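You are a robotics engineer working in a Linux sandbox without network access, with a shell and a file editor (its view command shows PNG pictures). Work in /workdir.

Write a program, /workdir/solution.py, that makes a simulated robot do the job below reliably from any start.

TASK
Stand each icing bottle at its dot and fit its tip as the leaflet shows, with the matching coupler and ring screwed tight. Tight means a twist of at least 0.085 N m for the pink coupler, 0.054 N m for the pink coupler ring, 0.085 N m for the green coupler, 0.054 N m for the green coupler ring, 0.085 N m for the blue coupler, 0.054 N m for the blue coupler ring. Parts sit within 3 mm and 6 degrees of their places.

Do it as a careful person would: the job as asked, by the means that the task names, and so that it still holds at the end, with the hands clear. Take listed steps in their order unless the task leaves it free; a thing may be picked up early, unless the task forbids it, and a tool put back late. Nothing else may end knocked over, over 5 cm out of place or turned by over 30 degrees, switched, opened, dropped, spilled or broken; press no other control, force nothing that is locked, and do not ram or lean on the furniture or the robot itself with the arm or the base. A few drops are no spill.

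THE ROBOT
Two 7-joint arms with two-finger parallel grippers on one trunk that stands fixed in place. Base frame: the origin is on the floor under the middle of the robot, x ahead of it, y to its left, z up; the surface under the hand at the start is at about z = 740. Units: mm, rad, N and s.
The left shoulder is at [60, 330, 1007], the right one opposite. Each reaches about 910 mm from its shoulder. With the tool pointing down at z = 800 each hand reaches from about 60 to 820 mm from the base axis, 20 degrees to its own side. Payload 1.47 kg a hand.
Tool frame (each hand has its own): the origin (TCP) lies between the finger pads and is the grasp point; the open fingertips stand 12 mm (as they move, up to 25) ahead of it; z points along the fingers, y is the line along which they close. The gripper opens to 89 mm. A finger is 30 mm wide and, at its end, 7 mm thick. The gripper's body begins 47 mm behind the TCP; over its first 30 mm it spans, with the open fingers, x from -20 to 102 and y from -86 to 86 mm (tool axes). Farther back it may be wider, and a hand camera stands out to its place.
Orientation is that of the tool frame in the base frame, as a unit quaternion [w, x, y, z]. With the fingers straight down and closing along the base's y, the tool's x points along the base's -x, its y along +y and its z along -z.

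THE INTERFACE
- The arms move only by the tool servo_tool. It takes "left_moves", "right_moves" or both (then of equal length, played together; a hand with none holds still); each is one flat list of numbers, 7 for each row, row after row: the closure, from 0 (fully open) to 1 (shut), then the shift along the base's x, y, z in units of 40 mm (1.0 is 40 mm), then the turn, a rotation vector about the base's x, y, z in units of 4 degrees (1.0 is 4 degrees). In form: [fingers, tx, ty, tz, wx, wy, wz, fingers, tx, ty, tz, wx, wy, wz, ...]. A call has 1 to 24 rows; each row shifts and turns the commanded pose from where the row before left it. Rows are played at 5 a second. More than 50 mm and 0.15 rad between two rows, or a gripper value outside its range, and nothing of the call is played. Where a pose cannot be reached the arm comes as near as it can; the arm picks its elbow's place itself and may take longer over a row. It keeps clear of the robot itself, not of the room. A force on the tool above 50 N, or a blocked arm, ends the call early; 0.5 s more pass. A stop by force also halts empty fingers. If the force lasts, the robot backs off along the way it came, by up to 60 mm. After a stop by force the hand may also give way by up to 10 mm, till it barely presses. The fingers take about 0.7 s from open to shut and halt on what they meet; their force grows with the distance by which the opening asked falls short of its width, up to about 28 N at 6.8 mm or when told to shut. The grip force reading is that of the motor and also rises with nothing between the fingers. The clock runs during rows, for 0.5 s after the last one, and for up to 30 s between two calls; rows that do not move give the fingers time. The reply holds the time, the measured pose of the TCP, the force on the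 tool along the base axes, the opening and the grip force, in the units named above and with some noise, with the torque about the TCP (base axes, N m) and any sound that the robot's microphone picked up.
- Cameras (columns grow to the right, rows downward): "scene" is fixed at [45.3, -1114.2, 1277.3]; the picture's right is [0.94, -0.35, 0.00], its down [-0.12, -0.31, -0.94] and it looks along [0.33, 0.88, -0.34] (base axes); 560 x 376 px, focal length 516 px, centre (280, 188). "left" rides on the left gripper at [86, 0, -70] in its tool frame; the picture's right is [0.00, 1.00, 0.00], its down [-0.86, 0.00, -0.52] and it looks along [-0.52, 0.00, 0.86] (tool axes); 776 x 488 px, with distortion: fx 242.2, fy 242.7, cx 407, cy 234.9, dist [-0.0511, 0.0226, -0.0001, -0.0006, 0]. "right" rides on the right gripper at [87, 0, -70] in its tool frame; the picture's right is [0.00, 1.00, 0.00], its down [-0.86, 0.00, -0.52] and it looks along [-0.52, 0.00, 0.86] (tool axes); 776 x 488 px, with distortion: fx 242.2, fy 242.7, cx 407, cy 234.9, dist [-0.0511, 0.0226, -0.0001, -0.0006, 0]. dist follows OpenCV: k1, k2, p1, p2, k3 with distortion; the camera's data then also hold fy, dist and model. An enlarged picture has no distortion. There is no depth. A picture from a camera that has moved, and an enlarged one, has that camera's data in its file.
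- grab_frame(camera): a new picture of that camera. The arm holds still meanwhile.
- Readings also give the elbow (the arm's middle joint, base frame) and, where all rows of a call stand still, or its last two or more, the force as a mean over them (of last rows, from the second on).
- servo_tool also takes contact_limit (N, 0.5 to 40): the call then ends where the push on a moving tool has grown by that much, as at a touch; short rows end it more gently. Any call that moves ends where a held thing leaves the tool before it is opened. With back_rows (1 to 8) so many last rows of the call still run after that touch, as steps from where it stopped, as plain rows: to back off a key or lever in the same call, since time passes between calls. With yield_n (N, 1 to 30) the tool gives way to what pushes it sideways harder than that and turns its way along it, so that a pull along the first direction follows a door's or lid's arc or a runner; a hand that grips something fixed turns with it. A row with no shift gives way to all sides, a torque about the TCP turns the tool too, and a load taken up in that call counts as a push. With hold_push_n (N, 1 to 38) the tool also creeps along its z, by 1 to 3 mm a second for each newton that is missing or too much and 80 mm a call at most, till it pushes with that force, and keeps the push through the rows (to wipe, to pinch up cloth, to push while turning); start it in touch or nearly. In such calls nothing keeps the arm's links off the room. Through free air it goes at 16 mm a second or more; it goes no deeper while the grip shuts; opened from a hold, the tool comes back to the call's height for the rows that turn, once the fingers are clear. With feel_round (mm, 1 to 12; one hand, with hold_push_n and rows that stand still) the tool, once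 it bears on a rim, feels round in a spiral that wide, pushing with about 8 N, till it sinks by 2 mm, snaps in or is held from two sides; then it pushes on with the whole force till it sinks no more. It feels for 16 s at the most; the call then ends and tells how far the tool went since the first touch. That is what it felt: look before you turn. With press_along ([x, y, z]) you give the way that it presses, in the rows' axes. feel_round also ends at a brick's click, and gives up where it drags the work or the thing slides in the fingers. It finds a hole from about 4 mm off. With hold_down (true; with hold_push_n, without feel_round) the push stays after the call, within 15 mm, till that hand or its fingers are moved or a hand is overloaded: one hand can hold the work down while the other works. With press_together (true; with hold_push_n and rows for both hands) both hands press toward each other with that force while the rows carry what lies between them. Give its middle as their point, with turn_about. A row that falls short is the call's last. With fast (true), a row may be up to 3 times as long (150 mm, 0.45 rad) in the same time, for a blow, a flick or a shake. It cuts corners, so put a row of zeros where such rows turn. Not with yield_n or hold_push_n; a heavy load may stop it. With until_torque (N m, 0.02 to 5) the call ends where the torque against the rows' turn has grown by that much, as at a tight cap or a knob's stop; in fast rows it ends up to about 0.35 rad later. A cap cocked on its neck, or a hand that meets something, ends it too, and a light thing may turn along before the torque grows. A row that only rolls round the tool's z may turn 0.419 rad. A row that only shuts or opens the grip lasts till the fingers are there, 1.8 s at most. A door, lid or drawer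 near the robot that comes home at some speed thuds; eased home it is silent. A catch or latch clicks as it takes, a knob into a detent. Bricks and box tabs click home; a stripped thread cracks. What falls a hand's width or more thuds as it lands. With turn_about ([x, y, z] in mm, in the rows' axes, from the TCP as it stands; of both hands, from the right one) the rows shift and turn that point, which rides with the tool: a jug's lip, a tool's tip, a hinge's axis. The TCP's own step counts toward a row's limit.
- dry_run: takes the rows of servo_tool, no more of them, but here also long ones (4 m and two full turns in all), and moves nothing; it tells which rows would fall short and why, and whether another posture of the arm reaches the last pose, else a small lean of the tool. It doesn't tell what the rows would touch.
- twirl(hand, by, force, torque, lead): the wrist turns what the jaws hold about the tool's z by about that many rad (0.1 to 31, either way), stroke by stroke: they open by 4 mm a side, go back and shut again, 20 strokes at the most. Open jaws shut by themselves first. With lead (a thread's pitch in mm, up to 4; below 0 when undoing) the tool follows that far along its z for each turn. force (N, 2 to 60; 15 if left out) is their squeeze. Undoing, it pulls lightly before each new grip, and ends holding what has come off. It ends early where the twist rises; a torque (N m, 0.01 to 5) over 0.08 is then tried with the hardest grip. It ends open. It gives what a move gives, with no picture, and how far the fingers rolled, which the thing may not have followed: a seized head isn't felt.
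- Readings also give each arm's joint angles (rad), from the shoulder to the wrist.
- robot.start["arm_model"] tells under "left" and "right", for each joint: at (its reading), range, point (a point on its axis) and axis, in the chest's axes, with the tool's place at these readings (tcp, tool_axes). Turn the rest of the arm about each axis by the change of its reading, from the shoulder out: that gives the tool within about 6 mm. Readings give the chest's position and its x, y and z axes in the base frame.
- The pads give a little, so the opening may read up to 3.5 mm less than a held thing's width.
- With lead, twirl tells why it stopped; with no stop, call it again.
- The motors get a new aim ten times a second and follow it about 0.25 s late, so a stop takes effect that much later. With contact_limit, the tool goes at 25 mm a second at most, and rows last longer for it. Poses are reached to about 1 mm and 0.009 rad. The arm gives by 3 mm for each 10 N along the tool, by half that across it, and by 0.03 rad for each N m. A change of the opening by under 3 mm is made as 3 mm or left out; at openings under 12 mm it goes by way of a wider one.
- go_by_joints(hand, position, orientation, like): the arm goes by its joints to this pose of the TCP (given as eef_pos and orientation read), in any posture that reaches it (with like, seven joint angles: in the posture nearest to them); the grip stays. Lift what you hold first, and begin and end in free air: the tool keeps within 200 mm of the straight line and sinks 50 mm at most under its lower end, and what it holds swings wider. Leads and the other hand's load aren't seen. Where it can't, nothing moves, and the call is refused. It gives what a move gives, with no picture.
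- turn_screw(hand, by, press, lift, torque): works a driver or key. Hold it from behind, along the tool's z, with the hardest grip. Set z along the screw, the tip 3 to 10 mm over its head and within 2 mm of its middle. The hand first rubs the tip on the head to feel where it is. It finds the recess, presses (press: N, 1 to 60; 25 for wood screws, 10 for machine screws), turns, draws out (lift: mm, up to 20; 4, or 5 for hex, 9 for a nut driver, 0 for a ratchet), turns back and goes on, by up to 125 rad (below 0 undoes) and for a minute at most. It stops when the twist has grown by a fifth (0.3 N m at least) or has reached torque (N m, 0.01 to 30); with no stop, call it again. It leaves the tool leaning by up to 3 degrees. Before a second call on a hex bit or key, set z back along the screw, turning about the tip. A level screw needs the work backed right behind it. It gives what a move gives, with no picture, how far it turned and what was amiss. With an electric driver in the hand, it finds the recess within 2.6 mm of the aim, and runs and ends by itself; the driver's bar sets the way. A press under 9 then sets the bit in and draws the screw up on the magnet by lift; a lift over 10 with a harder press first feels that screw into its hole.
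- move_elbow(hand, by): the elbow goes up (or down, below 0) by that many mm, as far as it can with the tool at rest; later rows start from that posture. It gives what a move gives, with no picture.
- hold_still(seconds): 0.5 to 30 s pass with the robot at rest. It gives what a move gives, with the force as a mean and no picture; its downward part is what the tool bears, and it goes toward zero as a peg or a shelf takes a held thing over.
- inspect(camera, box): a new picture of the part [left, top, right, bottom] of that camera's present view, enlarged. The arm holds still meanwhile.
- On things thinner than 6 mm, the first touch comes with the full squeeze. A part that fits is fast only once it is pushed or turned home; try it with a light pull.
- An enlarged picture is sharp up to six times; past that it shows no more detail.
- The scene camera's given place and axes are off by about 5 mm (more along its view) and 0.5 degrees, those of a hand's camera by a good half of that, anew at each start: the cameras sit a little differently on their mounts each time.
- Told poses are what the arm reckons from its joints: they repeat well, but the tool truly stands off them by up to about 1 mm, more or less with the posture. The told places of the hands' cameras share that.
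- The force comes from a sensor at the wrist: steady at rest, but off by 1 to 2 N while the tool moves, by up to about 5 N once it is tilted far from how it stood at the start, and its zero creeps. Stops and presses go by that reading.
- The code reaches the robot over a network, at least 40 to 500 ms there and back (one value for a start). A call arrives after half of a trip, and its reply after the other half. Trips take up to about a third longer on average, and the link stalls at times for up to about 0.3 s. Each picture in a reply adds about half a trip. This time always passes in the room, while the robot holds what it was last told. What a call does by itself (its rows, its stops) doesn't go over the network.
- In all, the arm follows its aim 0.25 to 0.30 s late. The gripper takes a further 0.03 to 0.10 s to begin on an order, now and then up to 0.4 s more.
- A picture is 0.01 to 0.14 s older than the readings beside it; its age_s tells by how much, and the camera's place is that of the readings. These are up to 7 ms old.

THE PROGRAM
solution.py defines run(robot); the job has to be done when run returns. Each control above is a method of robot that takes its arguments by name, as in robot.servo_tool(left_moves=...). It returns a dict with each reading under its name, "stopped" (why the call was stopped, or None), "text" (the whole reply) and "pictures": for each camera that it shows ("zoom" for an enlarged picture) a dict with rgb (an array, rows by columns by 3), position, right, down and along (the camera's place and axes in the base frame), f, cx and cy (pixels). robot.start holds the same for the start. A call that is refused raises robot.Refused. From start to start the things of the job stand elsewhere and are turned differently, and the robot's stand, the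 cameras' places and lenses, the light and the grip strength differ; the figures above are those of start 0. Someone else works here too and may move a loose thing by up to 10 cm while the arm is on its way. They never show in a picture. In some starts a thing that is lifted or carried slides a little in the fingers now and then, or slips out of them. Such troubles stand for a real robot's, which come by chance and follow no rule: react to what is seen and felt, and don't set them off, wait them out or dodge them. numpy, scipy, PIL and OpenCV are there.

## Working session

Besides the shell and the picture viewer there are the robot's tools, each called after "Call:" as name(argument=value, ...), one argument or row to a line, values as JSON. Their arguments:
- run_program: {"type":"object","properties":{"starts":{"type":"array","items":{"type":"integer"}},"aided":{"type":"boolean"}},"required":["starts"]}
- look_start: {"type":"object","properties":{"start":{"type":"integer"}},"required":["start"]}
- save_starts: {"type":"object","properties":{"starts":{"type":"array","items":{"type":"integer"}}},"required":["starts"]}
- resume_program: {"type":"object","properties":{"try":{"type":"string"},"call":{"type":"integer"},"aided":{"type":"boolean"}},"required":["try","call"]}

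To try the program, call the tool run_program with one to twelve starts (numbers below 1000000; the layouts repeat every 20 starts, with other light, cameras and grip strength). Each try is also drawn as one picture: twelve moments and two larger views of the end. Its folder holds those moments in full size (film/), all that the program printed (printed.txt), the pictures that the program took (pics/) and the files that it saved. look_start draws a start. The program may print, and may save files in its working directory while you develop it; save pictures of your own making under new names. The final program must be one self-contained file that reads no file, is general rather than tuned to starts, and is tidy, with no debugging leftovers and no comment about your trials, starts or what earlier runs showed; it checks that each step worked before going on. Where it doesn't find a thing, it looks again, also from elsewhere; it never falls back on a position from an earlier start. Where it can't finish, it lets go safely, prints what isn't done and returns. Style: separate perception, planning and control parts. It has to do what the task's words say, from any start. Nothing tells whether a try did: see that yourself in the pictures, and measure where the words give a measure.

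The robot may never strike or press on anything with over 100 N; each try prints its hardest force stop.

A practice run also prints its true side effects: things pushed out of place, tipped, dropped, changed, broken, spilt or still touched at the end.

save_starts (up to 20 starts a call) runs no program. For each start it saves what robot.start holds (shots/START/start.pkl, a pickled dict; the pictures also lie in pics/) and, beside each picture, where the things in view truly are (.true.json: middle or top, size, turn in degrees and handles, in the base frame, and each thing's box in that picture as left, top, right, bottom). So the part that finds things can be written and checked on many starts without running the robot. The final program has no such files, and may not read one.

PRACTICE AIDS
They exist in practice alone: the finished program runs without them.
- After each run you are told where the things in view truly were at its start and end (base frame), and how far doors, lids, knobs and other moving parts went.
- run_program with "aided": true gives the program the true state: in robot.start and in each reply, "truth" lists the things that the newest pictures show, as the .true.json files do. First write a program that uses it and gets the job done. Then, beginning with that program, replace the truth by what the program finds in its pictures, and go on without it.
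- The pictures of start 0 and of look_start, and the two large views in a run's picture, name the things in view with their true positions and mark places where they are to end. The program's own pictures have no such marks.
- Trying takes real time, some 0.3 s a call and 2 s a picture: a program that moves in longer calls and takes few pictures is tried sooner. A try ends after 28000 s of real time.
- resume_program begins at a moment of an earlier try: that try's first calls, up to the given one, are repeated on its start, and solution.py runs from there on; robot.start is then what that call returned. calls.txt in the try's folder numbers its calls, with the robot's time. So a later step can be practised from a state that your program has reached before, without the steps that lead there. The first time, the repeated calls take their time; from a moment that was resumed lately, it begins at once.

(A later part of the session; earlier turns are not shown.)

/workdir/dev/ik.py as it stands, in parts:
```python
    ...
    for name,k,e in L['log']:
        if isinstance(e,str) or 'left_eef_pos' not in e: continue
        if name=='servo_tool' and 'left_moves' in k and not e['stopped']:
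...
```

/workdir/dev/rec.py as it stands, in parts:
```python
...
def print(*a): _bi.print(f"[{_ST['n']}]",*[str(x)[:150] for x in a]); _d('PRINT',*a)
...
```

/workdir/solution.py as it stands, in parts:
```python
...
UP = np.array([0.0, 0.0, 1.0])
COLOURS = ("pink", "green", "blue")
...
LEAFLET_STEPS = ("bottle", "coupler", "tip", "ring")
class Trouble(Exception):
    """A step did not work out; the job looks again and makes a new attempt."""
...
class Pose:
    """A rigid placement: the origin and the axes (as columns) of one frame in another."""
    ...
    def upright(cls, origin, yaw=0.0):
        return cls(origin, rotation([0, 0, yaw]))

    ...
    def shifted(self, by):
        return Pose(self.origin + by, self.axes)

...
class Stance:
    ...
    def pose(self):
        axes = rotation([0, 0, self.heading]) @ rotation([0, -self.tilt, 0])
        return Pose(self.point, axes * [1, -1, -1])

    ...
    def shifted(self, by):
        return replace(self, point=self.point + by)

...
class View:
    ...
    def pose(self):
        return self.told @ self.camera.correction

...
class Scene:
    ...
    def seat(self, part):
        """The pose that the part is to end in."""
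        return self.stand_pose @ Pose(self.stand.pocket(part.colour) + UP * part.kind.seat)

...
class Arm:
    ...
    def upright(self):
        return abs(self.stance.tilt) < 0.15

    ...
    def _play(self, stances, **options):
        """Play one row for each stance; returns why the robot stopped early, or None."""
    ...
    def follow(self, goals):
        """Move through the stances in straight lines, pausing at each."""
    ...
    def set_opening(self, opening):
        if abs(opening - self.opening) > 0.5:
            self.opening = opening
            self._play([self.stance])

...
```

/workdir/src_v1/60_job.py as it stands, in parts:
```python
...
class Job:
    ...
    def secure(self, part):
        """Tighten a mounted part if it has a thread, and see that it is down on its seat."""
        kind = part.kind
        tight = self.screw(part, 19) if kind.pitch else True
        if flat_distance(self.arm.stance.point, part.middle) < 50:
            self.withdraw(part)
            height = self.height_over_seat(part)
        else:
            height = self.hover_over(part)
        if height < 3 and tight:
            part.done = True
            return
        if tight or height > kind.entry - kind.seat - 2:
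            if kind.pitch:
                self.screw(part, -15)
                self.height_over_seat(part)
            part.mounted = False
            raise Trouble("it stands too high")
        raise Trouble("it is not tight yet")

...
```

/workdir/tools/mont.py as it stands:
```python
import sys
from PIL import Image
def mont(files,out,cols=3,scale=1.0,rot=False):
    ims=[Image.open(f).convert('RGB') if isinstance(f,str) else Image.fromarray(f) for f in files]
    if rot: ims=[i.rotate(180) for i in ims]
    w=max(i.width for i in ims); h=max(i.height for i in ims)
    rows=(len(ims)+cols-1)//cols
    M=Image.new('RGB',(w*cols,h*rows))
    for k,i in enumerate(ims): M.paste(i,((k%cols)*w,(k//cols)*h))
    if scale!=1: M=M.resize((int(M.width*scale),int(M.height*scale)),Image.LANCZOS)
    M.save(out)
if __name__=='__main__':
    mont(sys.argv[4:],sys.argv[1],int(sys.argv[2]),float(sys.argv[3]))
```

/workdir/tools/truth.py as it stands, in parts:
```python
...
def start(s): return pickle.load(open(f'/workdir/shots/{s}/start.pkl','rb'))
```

```bash
cd /workdir && python - <<'E'
import re
p='src/60_job.py'; s=open(p).read()
s=s.replace("""        if height < 3 and tight:
            part.done = True
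            return
""","""        if height < 3 and tight:
            part.pose, part.done = Pose.upright(self.scene.seat(part).origin, part.pose.yaw), True
            return
""")
open(p,'w').write(s)
E
cat > dev/drop.py <<'E'
# ---- development drop hook: lets some parts fall on purpose ----
Job.ATTEMPTS=8
_tr=Job.travel; _DR={}
def _travel(s,goal,part=None):
    if 'rng' not in _DR:
        r=_DR['rng']=np.random.default_rng(int(abs(s.arms['left'].robot.start['left_eef_pos'][0]*1000+s.arms['right'].robot.start['right_eef_pos'][1]*77)))
        _DR['todo']={(st,COLOURS[r.integers(3)]) for st in LEAFLET_STEPS}
    r=_DR['rng']
    if part is not None and (part.step,part.colour) in _DR['todo']:
        _DR['todo'].remove((part.step,part.colour)); arm=s.arm
        h=r.uniform(25,110); mode=r.integers(2)
        up=arm.stance.shifted(UP*h); arm.follow([up])
        d=goal.point-up.point; d[2]=0; d/=np.linalg.norm(d)
        if mode==0 or h<70:
            up=replace(up,tilt=up.tilt+(0.35 if part.step=='bottle' else 0.8)).shifted(UP*10)
            try: arm.follow([up])
            except Trouble: pass
            arm.set_opening(part.kind.width+14)
        else:
            arm.opening=part.kind.width+14; arm._play([up.shifted(d*30),up.shifted(d*60),up.shifted(d*60)])
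        arm._play([arm.stance]*3); arm.set_opening(0)
        print('DEV DROP',part.name,round(h),mode)
        raise Trouble('dev drop')
    return _tr(s,goal,part)
Job.travel=_travel
E
cat tools/build.py; python tools/build.py dev/rec.py dev/drop.py && wc -l solution.py
```

```text
import sys,glob
def build(extra=(),out='/workdir/solution.py'):
    s=''.join(open(f).read() for f in sorted(glob.glob('/workdir/src/*.py'))).rstrip()+'\n'
    for f in extra: s+='\n\n'+open(f).read()
    open(out,'w').write(s)
if __name__=='__main__': build(sys.argv[1:])
1896 solution.py
```

Call:
run_program(
  starts=[420,421,423,424,425,426],
  aided=true,
)

```text
start 420: the program ran to its end; ended at 1039 s after 756 calls; force stops 0; side effects: none; picture: runs/019_start420/film.png
truly, at the start (base frame, mm): icing bottle stand middle [465.0, 36.0, 758.0], turned -171.0 degrees; pink icing bottle middle [444.0, 271.0, 787.0], turned 48.0 degrees; gold star tip middle [539.0, -212.0, 757.0], turned 66.0 degrees; green icing bottle middle [502.0, 526.0, 787.0], turned 127.0 degrees; copper leaf tip middle [574.0, -85.0, 757.0], turned 49.0 degrees; blue icing bottle middle [583.0, 301.0, 787.0], turned 54.0 degrees; steel round tip middle [665.0, -212.0, 757.0], turned -40.0 degrees; pink coupler middle [471.0, 351.0, 757.0], turned -120.0 degrees; pink coupler ring middle [504.0, -145.0, 746.0], turned -36.0 degrees; green coupler middle [400.0, 350.0, 757.0], turned 53.0 degrees; green coupler ring middle [481.0, -365.0, 746.0], turned -165.0 degrees; blue coupler middle [306.0, 414.0, 757.0], turned 109.0 degrees; blue coupler ring middle [394.0, -121.0, 746.0], turned -103.0 degrees; icing bottle leaflet middle [768.0, 108.0, 873.0], turned -89.0 degrees
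truly, at the end (base frame, mm): icing bottle stand middle [465.0, 36.0, 758.0], turned -171.0 degrees; pink icing bottle middle [550.0, 39.0, 793.0], turned 101.0 degrees; gold star tip middle [295.0, 180.0, 748.0], turned 78.0 degrees; green icing bottle middle [466.0, 26.0, 793.0], turned -173.0 degrees; copper leaf tip middle [466.0, 26.0, 870.0], turned 50.0 degrees; blue icing bottle middle [382.0, 13.0, 793.0], turned 8.0 degrees; steel round tip middle [382.0, 13.0, 870.0], turned -34.0 degrees; pink coupler middle [550.0, 39.0, 846.0], turned -122.0 degrees; pink coupler ring middle [504.0, -145.0, 746.0], turned -36.0 degrees; green coupler middle [466.0, 26.0, 846.0], turned 56.0 degrees; green coupler ring middle [466.0, 26.0, 852.0], turned -166.0 degrees; blue coupler middle [382.0, 13.0, 846.0], turned 97.0 degrees; blue coupler ring middle [382.0, 13.0, 852.0], turned -104.0 degrees; icing bottle leaflet middle [768.0, 107.0, 873.0], turned -89.0 degrees
[90] DEV DROP blue bottle 83 0
[90] blue bottle: dev drop
[107] blue bottle: the fingers met something on the way down
[220] DEV DROP blue coupler 107 1
[220] blue coupler: dev drop
[279] DEV DROP gold tip 88 0
[279] gold tip: dev drop
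[756] Not done: gold tip, pink ring
calls 756 time 1039

start 421: the program ran to its end; ended at 777 s after 409 calls; force stops 0; side effects: none; picture: runs/019_start421/film.png
truly, at the start (base frame, mm): icing bottle stand middle [470.0, -122.0, 758.0], turned -9.0 degrees; pink icing bottle middle [423.0, 32.0, 787.0], turned -74.0 degrees; gold star tip middle [588.0, -405.0, 757.0], turned -41.0 degrees; green icing bottle middle [536.0, 312.0, 787.0], turned -3.0 degrees; copper leaf tip middle [497.0, -296.0, 757.0], turned -55.0 degrees; blue icing bottle middle [559.0, 50.0, 787.0], turned -115.0 degrees; steel round tip middle [444.0, -229.0, 757.0], turned 73.0 degrees; pink coupler middle [309.0, 100.0, 757.0], turned 111.0 degrees; pink coupler ring middle [445.0, -421.0, 746.0], turned -121.0 degrees; green coupler middle [501.0, 164.0, 757.0], turned -52.0 degrees; green coupler ring middle [300.0, -487.0, 746.0], turned -92.0 degrees; blue coupler middle [321.0, 271.0, 757.0], turned -85.0 degrees; blue coupler ring middle [313.0, -252.0, 746.0], turned 138.0 degrees; icing bottle leaflet middle [761.0, -41.0, 873.0], turned -80.0 degrees
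truly, at the end (base frame, mm): icing bottle stand middle [470.0, -122.0, 758.0], turned -9.0 degrees; pink icing bottle middle [388.0, -100.0, 793.0], turned -100.0 degrees; gold star tip middle [388.0, -100.0, 870.0], turned -12.0 degrees; green icing bottle middle [472.0, -113.0, 793.0], turned -10.0 degrees; copper leaf tip middle [472.0, -113.0, 870.0], turned -46.0 degrees; blue icing bottle middle [556.0, -126.0, 793.0], turned -99.0 degrees; steel round tip middle [444.0, -229.0, 757.0], turned 73.0 degrees; pink coupler middle [388.0, -100.0, 846.0], turned 115.0 degrees; pink coupler ring middle [388.0, -100.0, 852.0], turned -120.0 degrees; green coupler middle [472.0, -113.0, 846.0], turned -160.0 degrees; green coupler ring middle [472.0, -113.0, 852.0], turned -93.0 degrees; blue coupler middle [361.0, -27.0, 754.0], turned -123.0 degrees; blue coupler ring middle [313.0, -252.0, 746.0], turned 138.0 degrees; icing bottle leaflet middle [761.0, -41.0, 873.0], turned -80.0 degrees
[70] DEV DROP green bottle 98 0
[70] green bottle: dev drop
[178] DEV DROP green coupler 109 0
[178] green coupler: dev drop
[235] blue coupler: stopped in row 14 (right hand): the held thing left the tool; the commanded pose is now the measured one
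[246] blue coupler: neither hand can take it
[251] blue coupler: neither hand can take it
[255] blue coupler: neither hand can take it
[259] blue coupler: neither hand can take it
[263] blue coupler: neither hand can take it
[267] blue coupler: neither hand can take it
[271] blue coupler: neither hand can take it
[292] DEV DROP gold tip 101 1
[292] gold tip: dev drop
[409] Not done: blue coupler, steel tip, blue ring
calls 409 time 776

start 423: the program ran to its end; ended at 1515 s after 850 calls; force stops 0; side effects: none; picture: runs/019_start423/film.png
truly, at the start (base frame, mm): icing bottle stand middle [537.0, -103.0, 758.0], turned -88.0 degrees; pink icing bottle middle [540.0, 89.0, 787.0], turned 150.0 degrees; gold star tip middle [697.0, -398.0, 757.0], turned 143.0 degrees; green icing bottle middle [618.0, 201.0, 787.0], turned -15.0 degrees; copper leaf tip middle [529.0, -348.0, 757.0], turned 31.0 degrees; blue icing bottle middle [666.0, -37.0, 787.0], turned 72.0 degrees; steel round tip middle [494.0, -285.0, 757.0], turned 157.0 degrees; pink coupler middle [414.0, 43.0, 757.0], turned 144.0 degrees; pink coupler ring middle [359.0, -384.0, 746.0], turned -130.0 degrees; green coupler middle [475.0, 159.0, 757.0], turned -42.0 degrees; green coupler ring middle [495.0, -416.0, 746.0], turned 112.0 degrees; blue coupler middle [415.0, 347.0, 757.0], turned -52.0 degrees; blue coupler ring middle [452.0, -171.0, 746.0], turned -1.0 degrees; icing bottle leaflet middle [825.0, 43.0, 873.0], turned -86.0 degrees
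truly, at the end (base frame, mm): icing bottle stand middle [537.0, -103.0, 758.0], turned -88.0 degrees; pink icing bottle middle [544.0, -18.0, 793.0], turned 90.0 degrees; gold star tip middle [544.0, -17.0, 870.0], turned 148.0 degrees; green icing bottle middle [547.0, -103.0, 793.0], turned -90.0 degrees; copper leaf tip middle [552.0, -369.0, 752.0], turned 62.0 degrees; blue icing bottle middle [550.0, -187.0, 793.0], turned 93.0 degrees; steel round tip middle [513.0, -203.0, 783.0], turned 168.0 degrees; pink coupler middle [544.0, -18.0, 846.0], turned 93.0 degrees; pink coupler ring middle [544.0, -18.0, 852.0], turned -119.0 degrees; green coupler middle [547.0, -103.0, 846.0], turned -40.0 degrees; green coupler ring middle [558.0, -371.0, 754.0], turned 65.0 degrees; blue coupler middle [550.0, -187.0, 846.0], turned -99.0 degrees; blue coupler ring middle [452.0, -171.0, 746.0], turned -1.0 degrees; icing bottle leaflet middle [827.0, 44.0, 873.0], turned -86.0 degrees; letter a type middle [432.0, -785.0, 749.0], turned -5.0 degrees; letter o type middle [502.0, -775.0, 749.0], turned -70.0 degrees
[106] DEV DROP blue bottle 76 0
[106] blue bottle: dev drop
[195] DEV DROP pink coupler 28 1
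[195] pink coupler: dev drop
[365] DEV DROP steel tip 99 1
[365] steel tip: dev drop
[416] steel tip: it is not to be seen
[429] steel tip: neither hand can take it
[435] steel tip: neither hand can take it
[439] steel tip: neither hand can take it
[443] steel tip: neither hand can take it
[447] steel tip: neither hand can take it
[451] steel tip: neither hand can take it
[503] DEV DROP green ring 71 0
[503] green ring: dev drop
[553] green ring: it will not go in
[597] green ring: the copper tip is not in its place
[628] copper tip: it is not where it was
[674] copper tip: stopped in row 15 (left hand): the arm was blocked (forearm on something outside); the commanded pose is now the measured one
[685] copper tip: it is not where it was
[727] copper tip: it is not to be seen
[752] copper tip: it is not where it was
[796] copper tip: it is not where it was
[839] copper tip: it is not where it was
[850] Not done: copper tip, steel tip, green ring, blue ring
calls 850 time 1512

start 424: the program ran to its end; ended at 952 s after 453 calls; force stops 0; side effects: none; picture: runs/019_start424/film.png
truly, at the start (base frame, mm): icing bottle stand middle [534.0, 84.0, 758.0], turned 101.0 degrees; pink icing bottle middle [741.0, 317.0, 787.0], turned -90.0 degrees; gold star tip middle [525.0, -238.0, 757.0], turned 111.0 degrees; green icing bottle middle [496.0, 502.0, 787.0], turned -18.0 degrees; copper leaf tip middle [674.0, -45.0, 757.0], turned -167.0 degrees; blue icing bottle middle [619.0, 276.0, 787.0], turned -26.0 degrees; steel round tip middle [574.0, -175.0, 757.0], turned 48.0 degrees; pink coupler middle [419.0, 209.0, 757.0], turned 21.0 degrees; pink coupler ring middle [451.0, -191.0, 746.0], turned 121.0 degrees; green coupler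 middle [497.0, 288.0, 757.0], turned -156.0 degrees; green coupler ring middle [451.0, -289.0, 746.0], turned 144.0 degrees; blue coupler middle [417.0, 388.0, 757.0], turned -171.0 degrees; blue coupler ring middle [506.0, -138.0, 746.0], turned -18.0 degrees; icing bottle leaflet middle [841.0, -45.0, 873.0], turned -78.0 degrees
truly, at the end (base frame, mm): icing bottle stand middle [534.0, 84.0, 758.0], turned 101.0 degrees; pink icing bottle middle [540.0, -1.0, 793.0], turned -77.0 degrees; gold star tip middle [540.0, -1.0, 870.0], turned 123.0 degrees; green icing bottle middle [524.0, 82.0, 793.0], turned 10.0 degrees; copper leaf tip middle [524.0, 82.0, 870.0], turned -163.0 degrees; blue icing bottle middle [507.0, 166.0, 793.0], turned 10.0 degrees; steel round tip middle [507.0, 166.0, 870.0], turned 177.0 degrees; pink coupler middle [540.0, -1.0, 846.0], turned 21.0 degrees; pink coupler ring middle [540.0, -1.0, 852.0], turned 123.0 degrees; green coupler middle [524.0, 82.0, 846.0], turned -30.0 degrees; green coupler ring middle [524.0, 82.0, 852.0], turned 165.0 degrees; blue coupler middle [507.0, 166.0, 846.0], turned -171.0 degrees; blue coupler ring middle [507.0, 166.0, 852.0], turned 7.0 degrees; icing bottle leaflet middle [841.0, -45.0, 873.0], turned -78.0 degrees
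[44] DEV DROP pink bottle 28 1
[44] pink bottle: dev drop
[161] DEV DROP green coupler 92 1
[161] green coupler: dev drop
[312] DEV DROP steel tip 27 1
[312] steel tip: dev drop
[389] DEV DROP green ring 94 0
[389] green ring: dev drop
[453] All three bottles are fitted.
calls 453 time 951

start 425: the program ran to its end; ended at 1120 s after 606 calls; force stops 0; side effects: none; picture: runs/019_start425/film.png
truly, at the start (base frame, mm): icing bottle stand middle [564.0, -33.0, 758.0], turned -117.0 degrees; pink icing bottle middle [733.0, 302.0, 787.0], turned -35.0 degrees; gold star tip middle [659.0, -271.0, 757.0], turned -114.0 degrees; green icing bottle middle [777.0, 383.0, 787.0], turned -121.0 degrees; copper leaf tip middle [711.0, -271.0, 757.0], turned -157.0 degrees; blue icing bottle middle [671.0, 163.0, 787.0], turned 49.0 degrees; steel round tip middle [653.0, -208.0, 757.0], turned -19.0 degrees; pink coupler middle [526.0, 179.0, 757.0], turned -12.0 degrees; pink coupler ring middle [503.0, -355.0, 746.0], turned 139.0 degrees; green coupler middle [597.0, 209.0, 757.0], turned 17.0 degrees; green coupler ring middle [497.0, -487.0, 746.0], turned 6.0 degrees; blue coupler middle [485.0, 394.0, 757.0], turned -45.0 degrees; blue coupler ring middle [486.0, -245.0, 746.0], turned 3.0 degrees
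truly, at the end (base frame, mm): icing bottle stand middle [564.0, -33.0, 758.0], turned -117.0 degrees; pink icing bottle middle [612.0, 38.0, 793.0], turned -30.0 degrees; gold star tip middle [549.0, -197.0, 748.0], turned -126.0 degrees; green icing bottle middle [572.0, -37.0, 793.0], turned 152.0 degrees; copper leaf tip middle [572.0, -37.0, 870.0], turned -159.0 degrees; blue icing bottle middle [533.0, -113.0, 793.0], turned -27.0 degrees; steel round tip middle [533.0, -113.0, 870.0], turned -32.0 degrees; pink coupler middle [612.0, 38.0, 846.0], turned -58.0 degrees; pink coupler ring middle [503.0, -355.0, 746.0], turned 139.0 degrees; green coupler middle [572.0, -37.0, 846.0], turned 9.0 degrees; green coupler ring middle [572.0, -37.0, 852.0], turned 10.0 degrees; blue coupler middle [533.0, -113.0, 846.0], turned -37.0 degrees; blue coupler ring middle [533.0, -113.0, 852.0], turned 22.0 degrees; icing bottle leaflet middle [878.0, -137.0, 873.0], turned -98.0 degrees
[44] DEV DROP pink bottle 75 0
[44] pink bottle: dev drop
[115] pink bottle: it will not go in
[151] pink bottle: the arm fell short
[152] pink bottle: the arm fell short
[185] pink bottle: stopped in row 4 (right hand): the held thing left the tool; the commanded pose is now the measured one
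[264] DEV DROP pink coupler 48 0
[264] pink coupler: dev drop
[396] DEV DROP gold tip 40 0
[396] gold tip: dev drop
[408] gold tip: neither hand can take it
[413] gold tip: neither hand can take it
[417] gold tip: neither hand can take it
[421] gold tip: neither hand can take it
[425] gold tip: neither hand can take it
[429] gold tip: neither hand can take it
[433] gold tip: neither hand can take it
[475] steel tip: stopped in row 6 (right hand): the held thing left the tool; the commanded pose is now the measured one
[554] DEV DROP blue ring 81 1
[554] blue ring: dev drop
[606] Not done: gold tip, pink ring
calls 606 time 1119

start 426: the program ran to its end; ended at 872 s after 479 calls; force stops 0; side effects: none; picture: runs/019_start426/film.png
truly, at the start (base frame, mm): icing bottle stand middle [486.0, -131.0, 758.0], turned 0.0 degrees; pink icing bottle middle [673.0, 179.0, 787.0], turned -118.0 degrees; gold star tip middle [501.0, -335.0, 757.0], turned 22.0 degrees; green icing bottle middle [542.0, 275.0, 787.0], turned -3.0 degrees; copper leaf tip middle [608.0, -255.0, 757.0], turned 93.0 degrees; blue icing bottle middle [539.0, 80.0, 787.0], turned -37.0 degrees; steel round tip middle [560.0, -312.0, 757.0], turned -75.0 degrees; pink coupler middle [444.0, 60.0, 757.0], turned -130.0 degrees; pink coupler ring middle [425.0, -378.0, 746.0], turned 177.0 degrees; green coupler middle [318.0, 190.0, 757.0], turned -25.0 degrees; green coupler ring middle [350.0, -466.0, 746.0], turned -117.0 degrees; blue coupler middle [432.0, 334.0, 757.0], turned -40.0 degrees; blue coupler ring middle [438.0, -224.0, 746.0], turned 80.0 degrees; icing bottle leaflet middle [777.0, -155.0, 873.0], turned -89.0 degrees
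truly, at the end (base frame, mm): icing bottle stand middle [486.0, -131.0, 758.0], turned 0.0 degrees; pink icing bottle middle [401.0, -120.0, 793.0], turned 178.0 degrees; gold star tip middle [401.0, -121.0, 870.0], turned 14.0 degrees; green icing bottle middle [486.0, -120.0, 793.0], turned 0.0 degrees; copper leaf tip middle [486.0, -120.0, 870.0], turned -107.0 degrees; blue icing bottle middle [571.0, -121.0, 793.0], turned -91.0 degrees; steel round tip middle [571.0, -121.0, 870.0], turned -69.0 degrees; pink coupler middle [401.0, -120.0, 846.0], turned -138.0 degrees; pink coupler ring middle [478.0, -369.0, 755.0], turned 95.0 degrees; green coupler middle [486.0, -120.0, 846.0], turned -47.0 degrees; green coupler ring middle [350.0, -466.0, 746.0], turned -117.0 degrees; blue coupler middle [571.0, -121.0, 846.0], turned -14.0 degrees; blue coupler ring middle [438.0, -224.0, 746.0], turned 80.0 degrees; icing bottle leaflet middle [777.0, -155.0, 873.0], turned -89.0 degrees
[92] DEV DROP blue bottle 57 1
[92] blue bottle: dev drop
[191] DEV DROP blue coupler 59 1
[191] blue coupler: dev drop
[289] DEV DROP copper tip 39 1
[289] copper tip: dev drop
[314] copper tip: it does not look right between the fingers
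[404] DEV DROP pink ring 46 0
[404] pink ring: dev drop
[466] pink ring: it will not go in
e, goal, opening, part, arm.hold))
    ~~~~~~~^^^^^^^^^^^^^^^^^^^^^^^^^^^^^^^^^^^^^^^^^^^^^^^^^^^^^^^^^^^^^^^^^^^^^^^^^
  File "solution.py", line 1447, in go
    arm.follow(way)
    ~~~~~~~~~~^^^^^
  File "solution.py", line 1359, in follow
    stopped = self._play(stances + [last]) if stances else None
              ~~~~~~~~~~^^^^^^^^^^^^^^^^^^
  File "solution.py", line 1333, in _play
    self.reading = self.robot.servo_tool(**self._rows(batch), **options)
                   ~~~~~~~~~~~~~~~~~~~~~^^^^^^^^^^^^^^^^^^^^^^^^^^^^^^^^
  File "solution.py", line 1811, in call
    try: r=getattr(s._r,name)(**k)
           ~~~~~~~~~~~~~~~~~~^^^^^
           ~~~~~~~~~~~~^^
Refused: row 1 steps farther than a row can; nothing moved

calls 478 time 871
```

```bash
cd /workdir; cat tools/dv.py; sed -n '/gold tip 88/,$p' runs/019_start420/detail.txt | cut -c1-230 | head -70
```

```text
import sys,pickle,glob,time,re
sys.path[:0]=['/workdir/tools','/workdir/dev']
from build import build
build(out='/workdir/dev/sol.py')
from sol import *
from mont import mont
np.set_printoptions(suppress=True,precision=2,linewidth=170)
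def tool_pose(r,side):
    w,x,y,z=r[side+'_orientation']; return Pose(r[side+'_eef_pos'],Rotation.from_quat([x,y,z,w]).as_matrix())
def overlay(view,things,boxes=False,gain=1.3,others=()):
    im=np.ascontiguousarray(np.clip(view.rgb*gain,0,255).astype('u1'))
    for body,pose in things:
        p,n,l=edge_probes(view,body,pose,others)
        for q,nn,ll in zip(view.project(p),n,l):
            t=np.array([nn[1],-nn[0]])*ll*.25
            cv2.line(im,tuple(((q-t)*16).astype(int)),tuple(((q+t)*16).astype(int)),(255,255,0),1,cv2.LINE_AA,4)
    if boxes:
        c=view.clear(); im[cv2.morphologyEx(c,cv2.MORPH_GRADIENT,np.ones((2,2)))>0]=(0,255,255)
    return im
TN={'gold':'gold star tip','copper':'copper leaf tip','steel':'steel round tip'}
def tname(kind,colour):
    return {'bottle':f'{colour} icing bottle','coupler':f'{colour} coupler','ring':f'{colour} coupler ring','tip':TN[LEAFLET_TIPS[colour]]}[kind]
SOL={(k,c):globals()[k+'_solid'](LEAFLET_TIPS[c] if k=='tip' else c) for k in LEAFLET_STEPS for c in COLOURS}
def tpose(t): return Pose.upright([*t['centre'][:2],t['foot_top_z'][0]],math.radians(t['yaw']))
def survey_logs(): return sorted(glob.glob('/workdir/runs/01[1-4]_start3*/log.pkl'),key=lambda f:f.split('start')[1])
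def load_survey(f,cal=True):
    S,L=pickle.load(open(f,'rb')); T={}
    for t in S['truth']: T[t['name']]=t
    for e in L:
        for t in e['reply']['truth']: T[t['name']]=t
    cams={s:Camera(S['pictures'][s],tool_pose(S,s)) for s in ('left','right')}
    V={s:[View(e['pic'],cams[s],e['reply'][s+'_eef_pos'],88.9) for e in L if e['side']==s] for s in cams}
    import os; cf=f.replace('log.pkl','cal2.pkl')
    for s in cams: level_colours(cams[s],V[s])
    if cal:
        if os.path.exists(cf):
            for s,(o,a) in pickle.load(open(cf,'rb')).items(): cams[s].correction=Pose(o,a)
        else:
            for s in cams: assert calibrate(cams[s],V[s])
            pickle.dump({s:(c.correction.origin,c.correction.axes) for s,c in cams.items()},open(cf,'wb'))
    return S,cams,V,T
class Run:
    def __init__(s,d):
        import os
        s.d=d; L=pickle.load(open(d+'/log.pkl','rb')); s.__dict__.update(L); S=s.start
        s.cam={h:Camera(S['pictures'][h],tool_pose(S,h)) for h in ('left','right')}
        for h,(c,cast) in s.cams.items(): s.cam[h].correction=Pose(*c); s.cam[h].cast=cast
        files=sorted((f for f in glob.glob(d+'/pics/*.png')),key=lambda f:int(os.path.basename(f).split('_')[0]))
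        s.files=files; s.pics={}; last=S; n=0
        for name,k,e in s.log:
            if isinstance(e,str): continue
            n+=1
            if 'left_eef_pos' in e: last=e
            for c,p in e['pictures'].items(): s.pics[p['index']]=(k['camera'],p,last,n,e.get('truth'))
        s.files=files[len(files)-len(s.pics):]
        s.stand=StandBody(s.colours) if s.colours else None
    def recalibrate(s):
        for h,c in s.cam.items():
            c.correction=Pose(); calibrate(c,[s.view(i) for i in range(12) if s.pics[i][0]==h])
    def view(s,i):
        h,p,r,n,t=s.pics[i]; p=dict(p,rgb=cv2.imread(s.files[i])[...,::-1].copy())
        return View(p,s.cam[h],r[h+'_eef_pos'],r[h+'_width'])
    def truth(s,i): return {t['name']:t for t in s.pics[i][4] or []}
    def episode(s,e):
        part=Part(*e['part']); others=[(SOL[k] if k else s.stand,Pose(*p)) for k,p in e['others']]
        return s.view(e['pic']),part,Pose(*e['pose']),others
[279 531s] PRINT DEV DROP gold tip 88 0
[279 531s] PRINT gold tip: dev drop
[284 538s] match_seated pink coupler pic 76 e0.68 p0.99 s0.87 moved [0.1 0.1 0.6] [ 0. -0. -0.] err [-0.   0.6  1.1] tilt 0
[285 538s] match_seated gold tip pic 77 e0.12 p0.00 s0.89 moved [ 0.1 -2.6  4.1] [ 0.  -0.  -6.7] err [ 250.4  -96.7 -116.7] tilt 100
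[286 538s] match_seated green coupler pic 78 e0.64 p0.98 s0.88 moved [ 0.1 -0.8 -0.1] [0. 0. 0.] err [ 0.7 -0.1  0.4] tilt 0
[287 538s] match_seated blue coupler pic 79 e0.63 p0.99 s0.86 moved [ 0.1 -0.5  0.2] [0. 0. 0.] err [0.4 0.2 0.7] tilt 0
[287 538s] check_stand pink coupler gold tip green coupler blue coupler cpu 0.6
[290 542s] match_near gold tip pic 81 e0.40 p0.67 s0.55 moved [ 0.1  2.4 -0. ] [-17.3  -9.4   5. ] err [ 0.4  0.4 -0.2] tilt 100
[290 542s] match_near gold tip pic 81 e0.54 p0.63 s0.61 moved [-1.1 -0.6 -0. ] [-41.3 -26.9   9.3] err [-0.2 -0.4 -0.2] tilt 100
[290 542s] search gold tip [ 693.7 -185.7  748.2] lean 100 truth {'name': 'gold star tip', 'centre': [694.0, -186.0, 748.0], 'size': [21.0, 21.0, 34.0], 'yaw': 58.0, 'tilt': 100, 'foot_top_z': [730.0, 766.0], 'call': 290} cpu 1.1
[291 542s] choose gold tip right [ 703.  -189.   768.9] h-20 t0 o36 -> [305.6 180.5 768.8] h5 t0 home=False c16.8 cpu 0.1
[294 546s] match_near gold tip pic 83 e0.58 p0.95 s0.97 moved [0.2 0.2 0. ] [-0.  -0.   0.9] err [-0.2 -0.3 -0.2] tilt 100
[295 546s] choose gold tip right [ 703.1 -189.1  768.9] h-21 t0 o36 -> [305.6 180.5 768.8] h5 t0 home=False c16.7 cpu 0.1
[303 556s] match_gripped gold tip pic 84 e0.61 p0.74 s0.89 moved [ 0.5 -0.3  0. ] [-39.4   0.1   6.6] err [ 0.3 -0.5 -0.2] tilt 100
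[306 567s] touch [304.4, 180.7, 768.8] [0.4, 0.1, 0.1]
[308 569s] advance gold tip done=False cpu 2.1
[313 579s] match_near gold tip pic 86 e0.53 p0.92 s0.99 moved [-0.4  1.4 -0. ] [-32.   23.    6.6] err [ 0.9  0.2 -0.2] tilt 100
[313 579s] search gold tip [294.7 178.4 748.2] lean 100 truth {'name': 'gold star tip', 'centre': [294.0, 179.0, 748.0], 'size': [21.0, 21.0, 34.0], 'yaw': 86.0, 'tilt': 100, 'foot_top_z': [730.0, 765.0], 'call': 313} cpu 0.5
[314 579s] DRY left hand would fall short: row 1, 2, 3 (row 1: joint 4 at its end (1 is at the shoulder); short by 24.0 mm and 0.279 rad; another posture of the arm reaches the last pose)
[316 583s] DRY right hand would fall short: row 3, 6, 7, 8 (row 3: the arm would meet the robot's body; short by 135.0 mm and 0.192 rad; another posture of the arm reaches the last pose)
[317 583s] DRY left hand would fall short: row 2, 3, 4 (row 2: joint 2, 4 at its end (1 is at the shoulder); short by 120.0 mm and 0.244 rad; another posture of the arm reaches the last pose)
[318 583s] DRY left hand would fall short: row 2, 3, 4, 5 (row 2: joint 2, 4 at its end (1 is at the shoulder); short by 180.0 mm and 0.489 rad; another posture of the arm reaches the last pose)
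[319 583s] DRY right hand would fall short: row 3, 5, 6 (row 3: the arm would meet the robot's body; short by 190.0 mm and 0.192 rad; another posture of the arm reaches the last pose)
[320 583s] DRY right hand would fall short: row 3, 6, 7 (row 3: the arm would meet the robot's body; short by 135.0 mm and 0.192 rad; another posture of the arm reaches the last pose)
[321 583s] DRY left hand would fall short: row 2, 3, 4, 6, 7 (row 2: joint 2, 4 at its end (1 is at the shoulder); short by 120.0 mm and 0.244 rad; another posture of the arm reaches the last pose)
[322 583s] DRY right hand would fall short: row 3, 5 (row 3: the arm would meet the robot's body; short by 190.0 mm and 0.192 rad; another posture of the arm reaches the last pose)
[323 583s] DRY left hand would fall short: row 2, 3, 4, 5, 6 (row 2: joint 2, 4 at its end (1 is at the shoulder); short by 180.0 mm and 0.489 rad; another posture of the arm reaches the last pose)
[324 583s] DRY right hand would fall short: row 3 (row 3: the arm would meet the robot's body; short by 135.0 mm and 0.192 rad; another posture of the arm reaches the last pose)
[325 583s] DRY left hand would fall short: row 2, 3, 4, 6, 7 (row 2: joint 2, 4 at its end (1 is at the shoulder); short by 120.0 mm and 0.244 rad; another posture of the arm reaches the last pose)
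[326 583s] DRY right hand would fall short: row 3, 5 (row 3: the arm would meet the robot's body; short by 190.0 mm and 0.192 rad; another posture of the arm reaches the last pose)
[327 583s] DRY left hand would fall short: row 2, 3, 4, 5, 6, 7 (row 2: joint 2, 4 at its end (1 is at the shoulder); short by 180.0 mm and 0.489 rad; another posture of the arm reaches the last pose)
[328 583s] DRY right hand would fall short: row 3 (row 3: the arm would meet the robot's body; short by 135.0 mm and 0.192 rad; another posture of the arm reaches the last pose)
[329 583s] DRY left hand would fall short: row 2, 3, 4 (row 2: joint 2, 4 at its end (1 is at the shoulder); short by 120.0 mm and 0.244 rad; another posture of the arm reaches the last pose)
[330 583s] DRY left hand would fall short: row 2, 3, 4, 5 (row 2: joint 2, 4 at its end (1 is at the shoulder); short by 180.0 mm and 0.489 rad; another posture of the arm reaches the last pose)
[331 583s] DRY right hand would fall short: row 3, 5 (row 3: the arm would meet the robot's body; short by 190.0 mm and 0.192 rad; another posture of the arm reaches the last pose)
[332 583s] DRY right hand would fall short: row 3, 6 (row 3: the arm would meet the robot's body; short by 135.0 mm and 0.192 rad; another posture of the arm reaches the last pose)
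[333 583s] choose gold tip left [304.5 179.  768.9] h4 t0 o36 -> [305.7 179.8 768.8] h-2 t0 home=False c12.9 cpu 0.8
[336 588s] match_near gold tip pic 88 e0.55 p0.93 s0.97 moved [ 0.  -0.9 -0. ] [-9.8  0.1  0.1] err [ 0.6  0.2 -0.2] tilt 100
[337 588s] DRY left hand would fall short: row 1, 2, 3 (row 1: the arm would meet the robot's body; short by 5.0 mm and 0.157 rad; another posture of the arm reaches the last pose)
[339 592s] DRY right hand would fall short: row 3, 4, 5, 6, 7, 8 (row 3: the arm would meet the robot's body; short by 127.0 mm and 0.175 rad; another posture of the arm reaches the last pose)
[340 592s] DRY left hand would fall short: row 2, 3, 4 (row 2: joint 2, 4 at its end (1 is at the shoulder); short by 116.0 mm and 0.227 rad; another posture of the arm reaches the last pose)
[341 592s] DRY left hand would fall short: row 2, 3, 4, 5 (row 2: joint 2, 4 at its end (1 is at the shoulder); short by 179.0 mm and 0.489 rad; another posture of the arm reaches the last pose)
[342 592s] DRY right hand would fall short: row 3, 5, 6, 7 (row 3: the arm would meet the robot's body; short by 190.0 mm and 0.192 rad; another posture of the arm reaches the last pose)
[343 592s] DRY right hand would fall short: row 3, 4, 5, 6, 7 (row 3: the arm would meet the robot's body; short by 127.0 mm and 0.175 rad; another posture of the arm reaches the last pose)
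[344 592s] DRY left hand would fall short: row 2, 3, 4, 6, 7 (row 2: joint 2, 4 at its end (1 is at the shoulder); short by 116.0 mm and 0.227 rad; another posture of the arm reaches the last pose)
[345 592s] DRY left hand would fall short: row 2, 3, 4, 5, 6 (row 2: joint 2, 4 at its end (1 is at the shoulder); short by 179.0 mm and 0.489 rad; another posture of the arm reaches the last pose)
[346 592s] DRY right hand would fall short: row 3, 5 (row 3: the arm would meet the robot's body; short by 190.0 mm and 0.192 rad; another posture of the arm reaches the last pose)
[347 592s] DRY right hand would fall short: row 3, 4, 5, 6, 7 (row 3: the arm would meet the robot's body; short by 127.0 mm and 0.175 rad; another posture of the arm reaches the last pose)
[348 592s] DRY left hand would fall short: row 2, 3, 4, 6, 7 (row 2: joint 2, 4 at its end (1 is at the shoulder); short by 116.0 mm and 0.227 rad; another posture of the arm reaches the last pose)
[349 592s] DRY right hand would fall short: row 3, 5 (row 3: the arm would meet the robot's body; short by 190.0 mm and 0.192 rad; another posture of the arm reaches the last pose)
[350 592s] DRY left hand would fall short: row 2, 3, 4, 5, 6, 7 (row 2: joint 2, 4 at its end (1 is at the shoulder); short by 179.0 mm and 0.489 rad; another posture of the arm reaches the last pose)
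[351 592s] DRY right hand would fall short: row 3, 4, 5, 6 (row 3: the arm would meet the robot's body; short by 127.0 mm and 0.175 rad; another posture of the arm reaches the last pose)
[352 592s] DRY left hand would fall short: row 2, 3, 4 (row 2: joint 2, 4 at its end (1 is at the shoulder); short by 116.0 mm and 0.227 rad; another posture of the arm reaches the last pose)
[353 592s] DRY left hand would fall short: row 2, 3, 4, 5 (row 2: joint 2, 4 at its end (1 is at the shoulder); short by 179.0 mm and 0.489 rad; another posture of the arm reaches the last pose)
[354 592s] DRY right hand would fall short: row 3, 5 (row 3: the arm would meet the robot's body; short by 190.0 mm and 0.192 rad; another posture of the arm reaches the last pose)
[355 592s] DRY right hand would fall short: row 3, 4, 5, 6, 7 (row 3: the arm would meet the robot's body; short by 127.0 mm and 0.175 rad; another posture of the arm reaches the last pose)
[356 592s] choose gold tip left [304.4 179.7 768.9] h5 t0 o36 -> [305.7 179.8 768.8] h-2 t0 home=False c12.7 cpu 0.8
[364 606s] match_gripped gold tip pic 89 e0.56 p0.55 s0.90 moved [0.1 0.3 0. ] [-39.5  -0.6   8.1] err [ 0.7  0.  -0.2] tilt 99
[366 612s] touch [306.4, 179.0, 768.9] [0.4, 0.0, 0.8]
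[368 614s] advance gold tip done=False cpu 2.6
[371 616s] match_near gold tip pic 91 e0.51 p0.88 s0.99 moved [0.9 1.1 0. ] [-0.   0.   1.5] err [ 1.7  0.1 -0.2] tilt 100
[371 616s] search gold tip [297.3 179.  748.2] lean 100 truth {'name': 'gold star tip', 'centre': [296.0, 180.0, 748.0], 'size': [21.0, 21.0, 34.0], 'yaw': 77.0, 'tilt': 100, 'foot_top_z': [730.0, 765.0], 'call': 371} cpu 0.5
[372 616s] DRY left hand would fall short: row 1, 2, 3 (row 1: joint 4 at its end (1 is at the shoulder); short by 31.0 mm and 0.349 rad; another posture of the arm reaches the last pose)
[374 620s] DRY right hand would fall short: row 3, 6, 7, 8 (row 3: the arm would meet the robot's body; short by 154.0 mm and 0.209 rad; another posture of the arm reaches the last pose)
[375 620s] DRY left hand would fall short: row 2, 3, 4, 5 (row 2: joint 2, 4 at its end (1 is at the shoulder); short by 121.0 mm and 0.244 rad; another posture of the arm reaches the last pose)
[376 620s] DRY left hand would fall short: row 2, 3, 4, 5 (row 2: joint 2, 4 at its end (1 is at the shoulder); short by 179.0 mm and 0.489 rad; another posture of the arm reaches the last pose)
[377 620s] DRY right hand would fall short: row 3, 4, 5, 6 (row 3: the arm would meet the robot's body; short by 208.0 mm and 0.209 rad; another posture of the arm reaches the last pose)
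[378 620s] DRY right hand would fall short: row 3, 6, 7 (row 3: the arm would meet the robot's body; short by 154.0 mm and 0.209 rad; another posture of the arm reaches the last pose)
[379 620s] DRY left hand would fall short: row 2, 3, 4, 6, 7 (row 2: joint 2, 4 at its end (1 is at the shoulder); short by 121.0 mm and 0.244 rad; another posture of the arm reaches the last pose)
[380 620s] DRY right hand would fall short: row 3, 4, 5 (row 3: the arm would meet the robot's body; short by 208.0 mm and 0.209 rad; another posture of the arm reaches the last pose)
```

```bash
cd /workdir && sed -n '/^\[22[0-9] /,/^\[252 /p' runs/019_start421/detail.txt | cut -c1-420 | head -40
```

```text
[220 438s] match_seated green coupler pic 54 e0.60 p0.98 s0.88 moved [-0.   0.7 -0.5] [-0. -0. -0.] err [-0.   0.7 -0. ] tilt 0
[220 438s] advance green coupler done=True cpu 2.1
[223 445s] choose blue coupler right [321.  271.2 767.2] h7 t0 o54 -> [ 556.  -125.9  863.2] h7 t0 home=True c13.7 cpu 0.2
[227 452s] match_near blue coupler pic 56 e0.62 p0.89 s0.86 moved [ 0.6  0.2 -0. ] [0. 0. 0.] err [ 0.6 -0.  -0.5] tilt 0
[228 452s] choose blue coupler right [321.6 271.1 767.2] h6 t0 o54 -> [ 556.  -125.9  863.2] h7 t0 home=True c12.7 cpu 0.2
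[234 460s] match_gripped blue coupler pic 57 e0.61 p0.93 s0.87 moved [-0.4  0.1  0. ] [0. 0. 0.] err [0.2 0.1 0.5] tilt 0
[235 464s] STOP servo_tool stopped in row 14 (right hand): the held thing left the tool; the commanded pose is now the measured one
[235 464s] PRINT blue coupler: stopped in row 14 (right hand): the held thing left the tool; the commanded pose is now the measured one
[240 470s] match_seated pink coupler pic 59 e0.58 p0.99 s0.88 moved [-0.4  0.1 -1.4] [-0. -0. -0.] err [ 0.7  0.1 -0.9] tilt 0
[241 470s] match_seated green coupler pic 60 e0.60 p0.97 s0.88 moved [-0.1  0.1 -0.9] [0. 0. 0.] err [-0.1  0.1 -0.4] tilt 0
[242 470s] match_seated blue bottle pic 61 e0.71 p1.00 s0.76 moved [-0.4 -0.3 -0.5] [-0. -0. -0.] err [ 0.5 -0.4 -0.5] tilt 0
[243 470s] match_seated blue coupler pic 62 e0.13 p0.26 s0.79 moved [0.  1.4 5.1] [0. 0. 0.] err [  87.3 -199.1  -86.4] tilt 123
[243 470s] check_stand pink coupler green coupler blue bottle blue coupler cpu 0.5
[246 476s] match_near blue coupler pic 64 e0.63 p0.90 s0.97 moved [ 0.4 -1.4  0. ] [-0.   0.   2.3] err [0.2 0.2 0. ] tilt 123
[246 476s] search blue coupler [361.3 -27.  754. ] lean 121 truth {'name': 'blue coupler', 'centre': [361.0, -27.0, 754.0], 'size': [36.0, 36.0, 35.0], 'yaw': -123.0, 'tilt': 123, 'foot_top_z': [726.0, 783.0], 'call': 246} cpu 1.1
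[246 476s] PRINT blue coupler: neither hand can take it
[249 482s] match_seated pink coupler pic 66 e0.60 p0.99 s0.88 moved [-0.3  0.6 -1. ] [-0.  0. -0.] err [ 0.8  0.5 -0.5] tilt 0
[250 482s] match_seated green coupler pic 67 e0.61 p0.98 s0.88 moved [ 0.   0.3 -0.5] [-0.  0. -0.] err [0.1 0.3 0. ] tilt 0
[251 482s] match_seated blue bottle pic 68 e0.71 p1.00 s0.76 moved [-0.1 -0.1 -0.3] [-0.   0.  -0.1] err [ 0.9 -0.2 -0.3] tilt 0
[251 482s] check_stand pink coupler green coupler blue bottle cpu 0.5
[251 482s] PRINT blue coupler: neither hand can take it
[253 482s] match_seated pink coupler pic 70 e0.59 p0.99 s0.88 moved [-0.3  0.6 -1. ] [-0.  0. -0.] err [ 0.8  0.5 -0.5] tilt 0
[254 482s] match_seated green coupler pic 71 e0.61 p0.98 s0.88 moved [ 0.   0.3 -0.4] [0. 0. 0.] err [0.1 0.3 0.1] tilt 0
[255 482s] match_seated blue bottle pic 72 e0.72 p1.00 s0.76 moved [-0.1 -0.1 -0.3] [-0.   0.  -0.1] err [ 0.9 -0.2 -0.3] tilt 0
[255 482s] check_stand pink coupler green coupler blue bottle cpu 0.4
[255 482s] PRINT blue coupler: neither hand can take it
[257 482s] match_seated pink coupler pic 74 e0.60 p0.99 s0.88 moved [-0.3  0.6 -1. ] [-0.  0. -0.] err [ 0.8  0.5 -0.5] tilt 0
[258 482s] match_seated green coupler pic 75 e0.61 p0.98 s0.88 moved [ 0.   0.3 -0.5] [-0.  0. -0.] err [0.1 0.3 0. ] tilt 0
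[259 482s] match_seated blue bottle pic 76 e0.72 p1.00 s0.76 moved [-0.1 -0.1 -0.3] [-0.   0.  -0.1] err [ 0.9 -0.2 -0.3] tilt 0
[259 482s] check_stand pink coupler green coupler blue bottle cpu 0.4
[259 482s] PRINT blue coupler: neither hand can take it
[261 482s] match_seated pink coupler pic 78 e0.59 p0.99 s0.88 moved [-0.3  0.6 -1. ] [-0.  0. -0.] err [ 0.8  0.5 -0.5] tilt 0
[262 482s] match_seated green coupler pic 79 e0.61 p0.98 s0.88 moved [ 0.   0.3 -0.5] [-0.  0. -0.] err [0.1 0.3 0. ] tilt 0
[263 482s] match_seated blue bottle pic 80 e0.72 p1.00 s0.76 moved [-0.1 -0.1 -0.3] [-0.   0.  -0.1] err [ 0.9 -0.2 -0.3] tilt 0
[263 482s] check_stand pink coupler green coupler blue bottle cpu 0.5
[263 482s] PRINT blue coupler: neither hand can take it
[265 482s] match_seated pink coupler pic 82 e0.60 p0.99 s0.88 moved [-0.3  0.6 -1. ] [-0.  0. -0.] err [ 0.8  0.5 -0.5] tilt 0
[266 482s] match_seated green coupler pic 83 e0.61 p0.98 s0.88 moved [ 0.   0.3 -0.5] [-0.  0. -0.] err [0.1 0.3 0. ] tilt 0
[267 482s] match_seated blue bottle pic 84 e0.72 p1.00 s0.76 moved [-0.1 -0.1 -0.3] [-0.   0.  -0.1] err [ 0.9 -0.2 -0.3] tilt 0
[267 482s] check_stand pink coupler green coupler blue bottle cpu 0.5
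```

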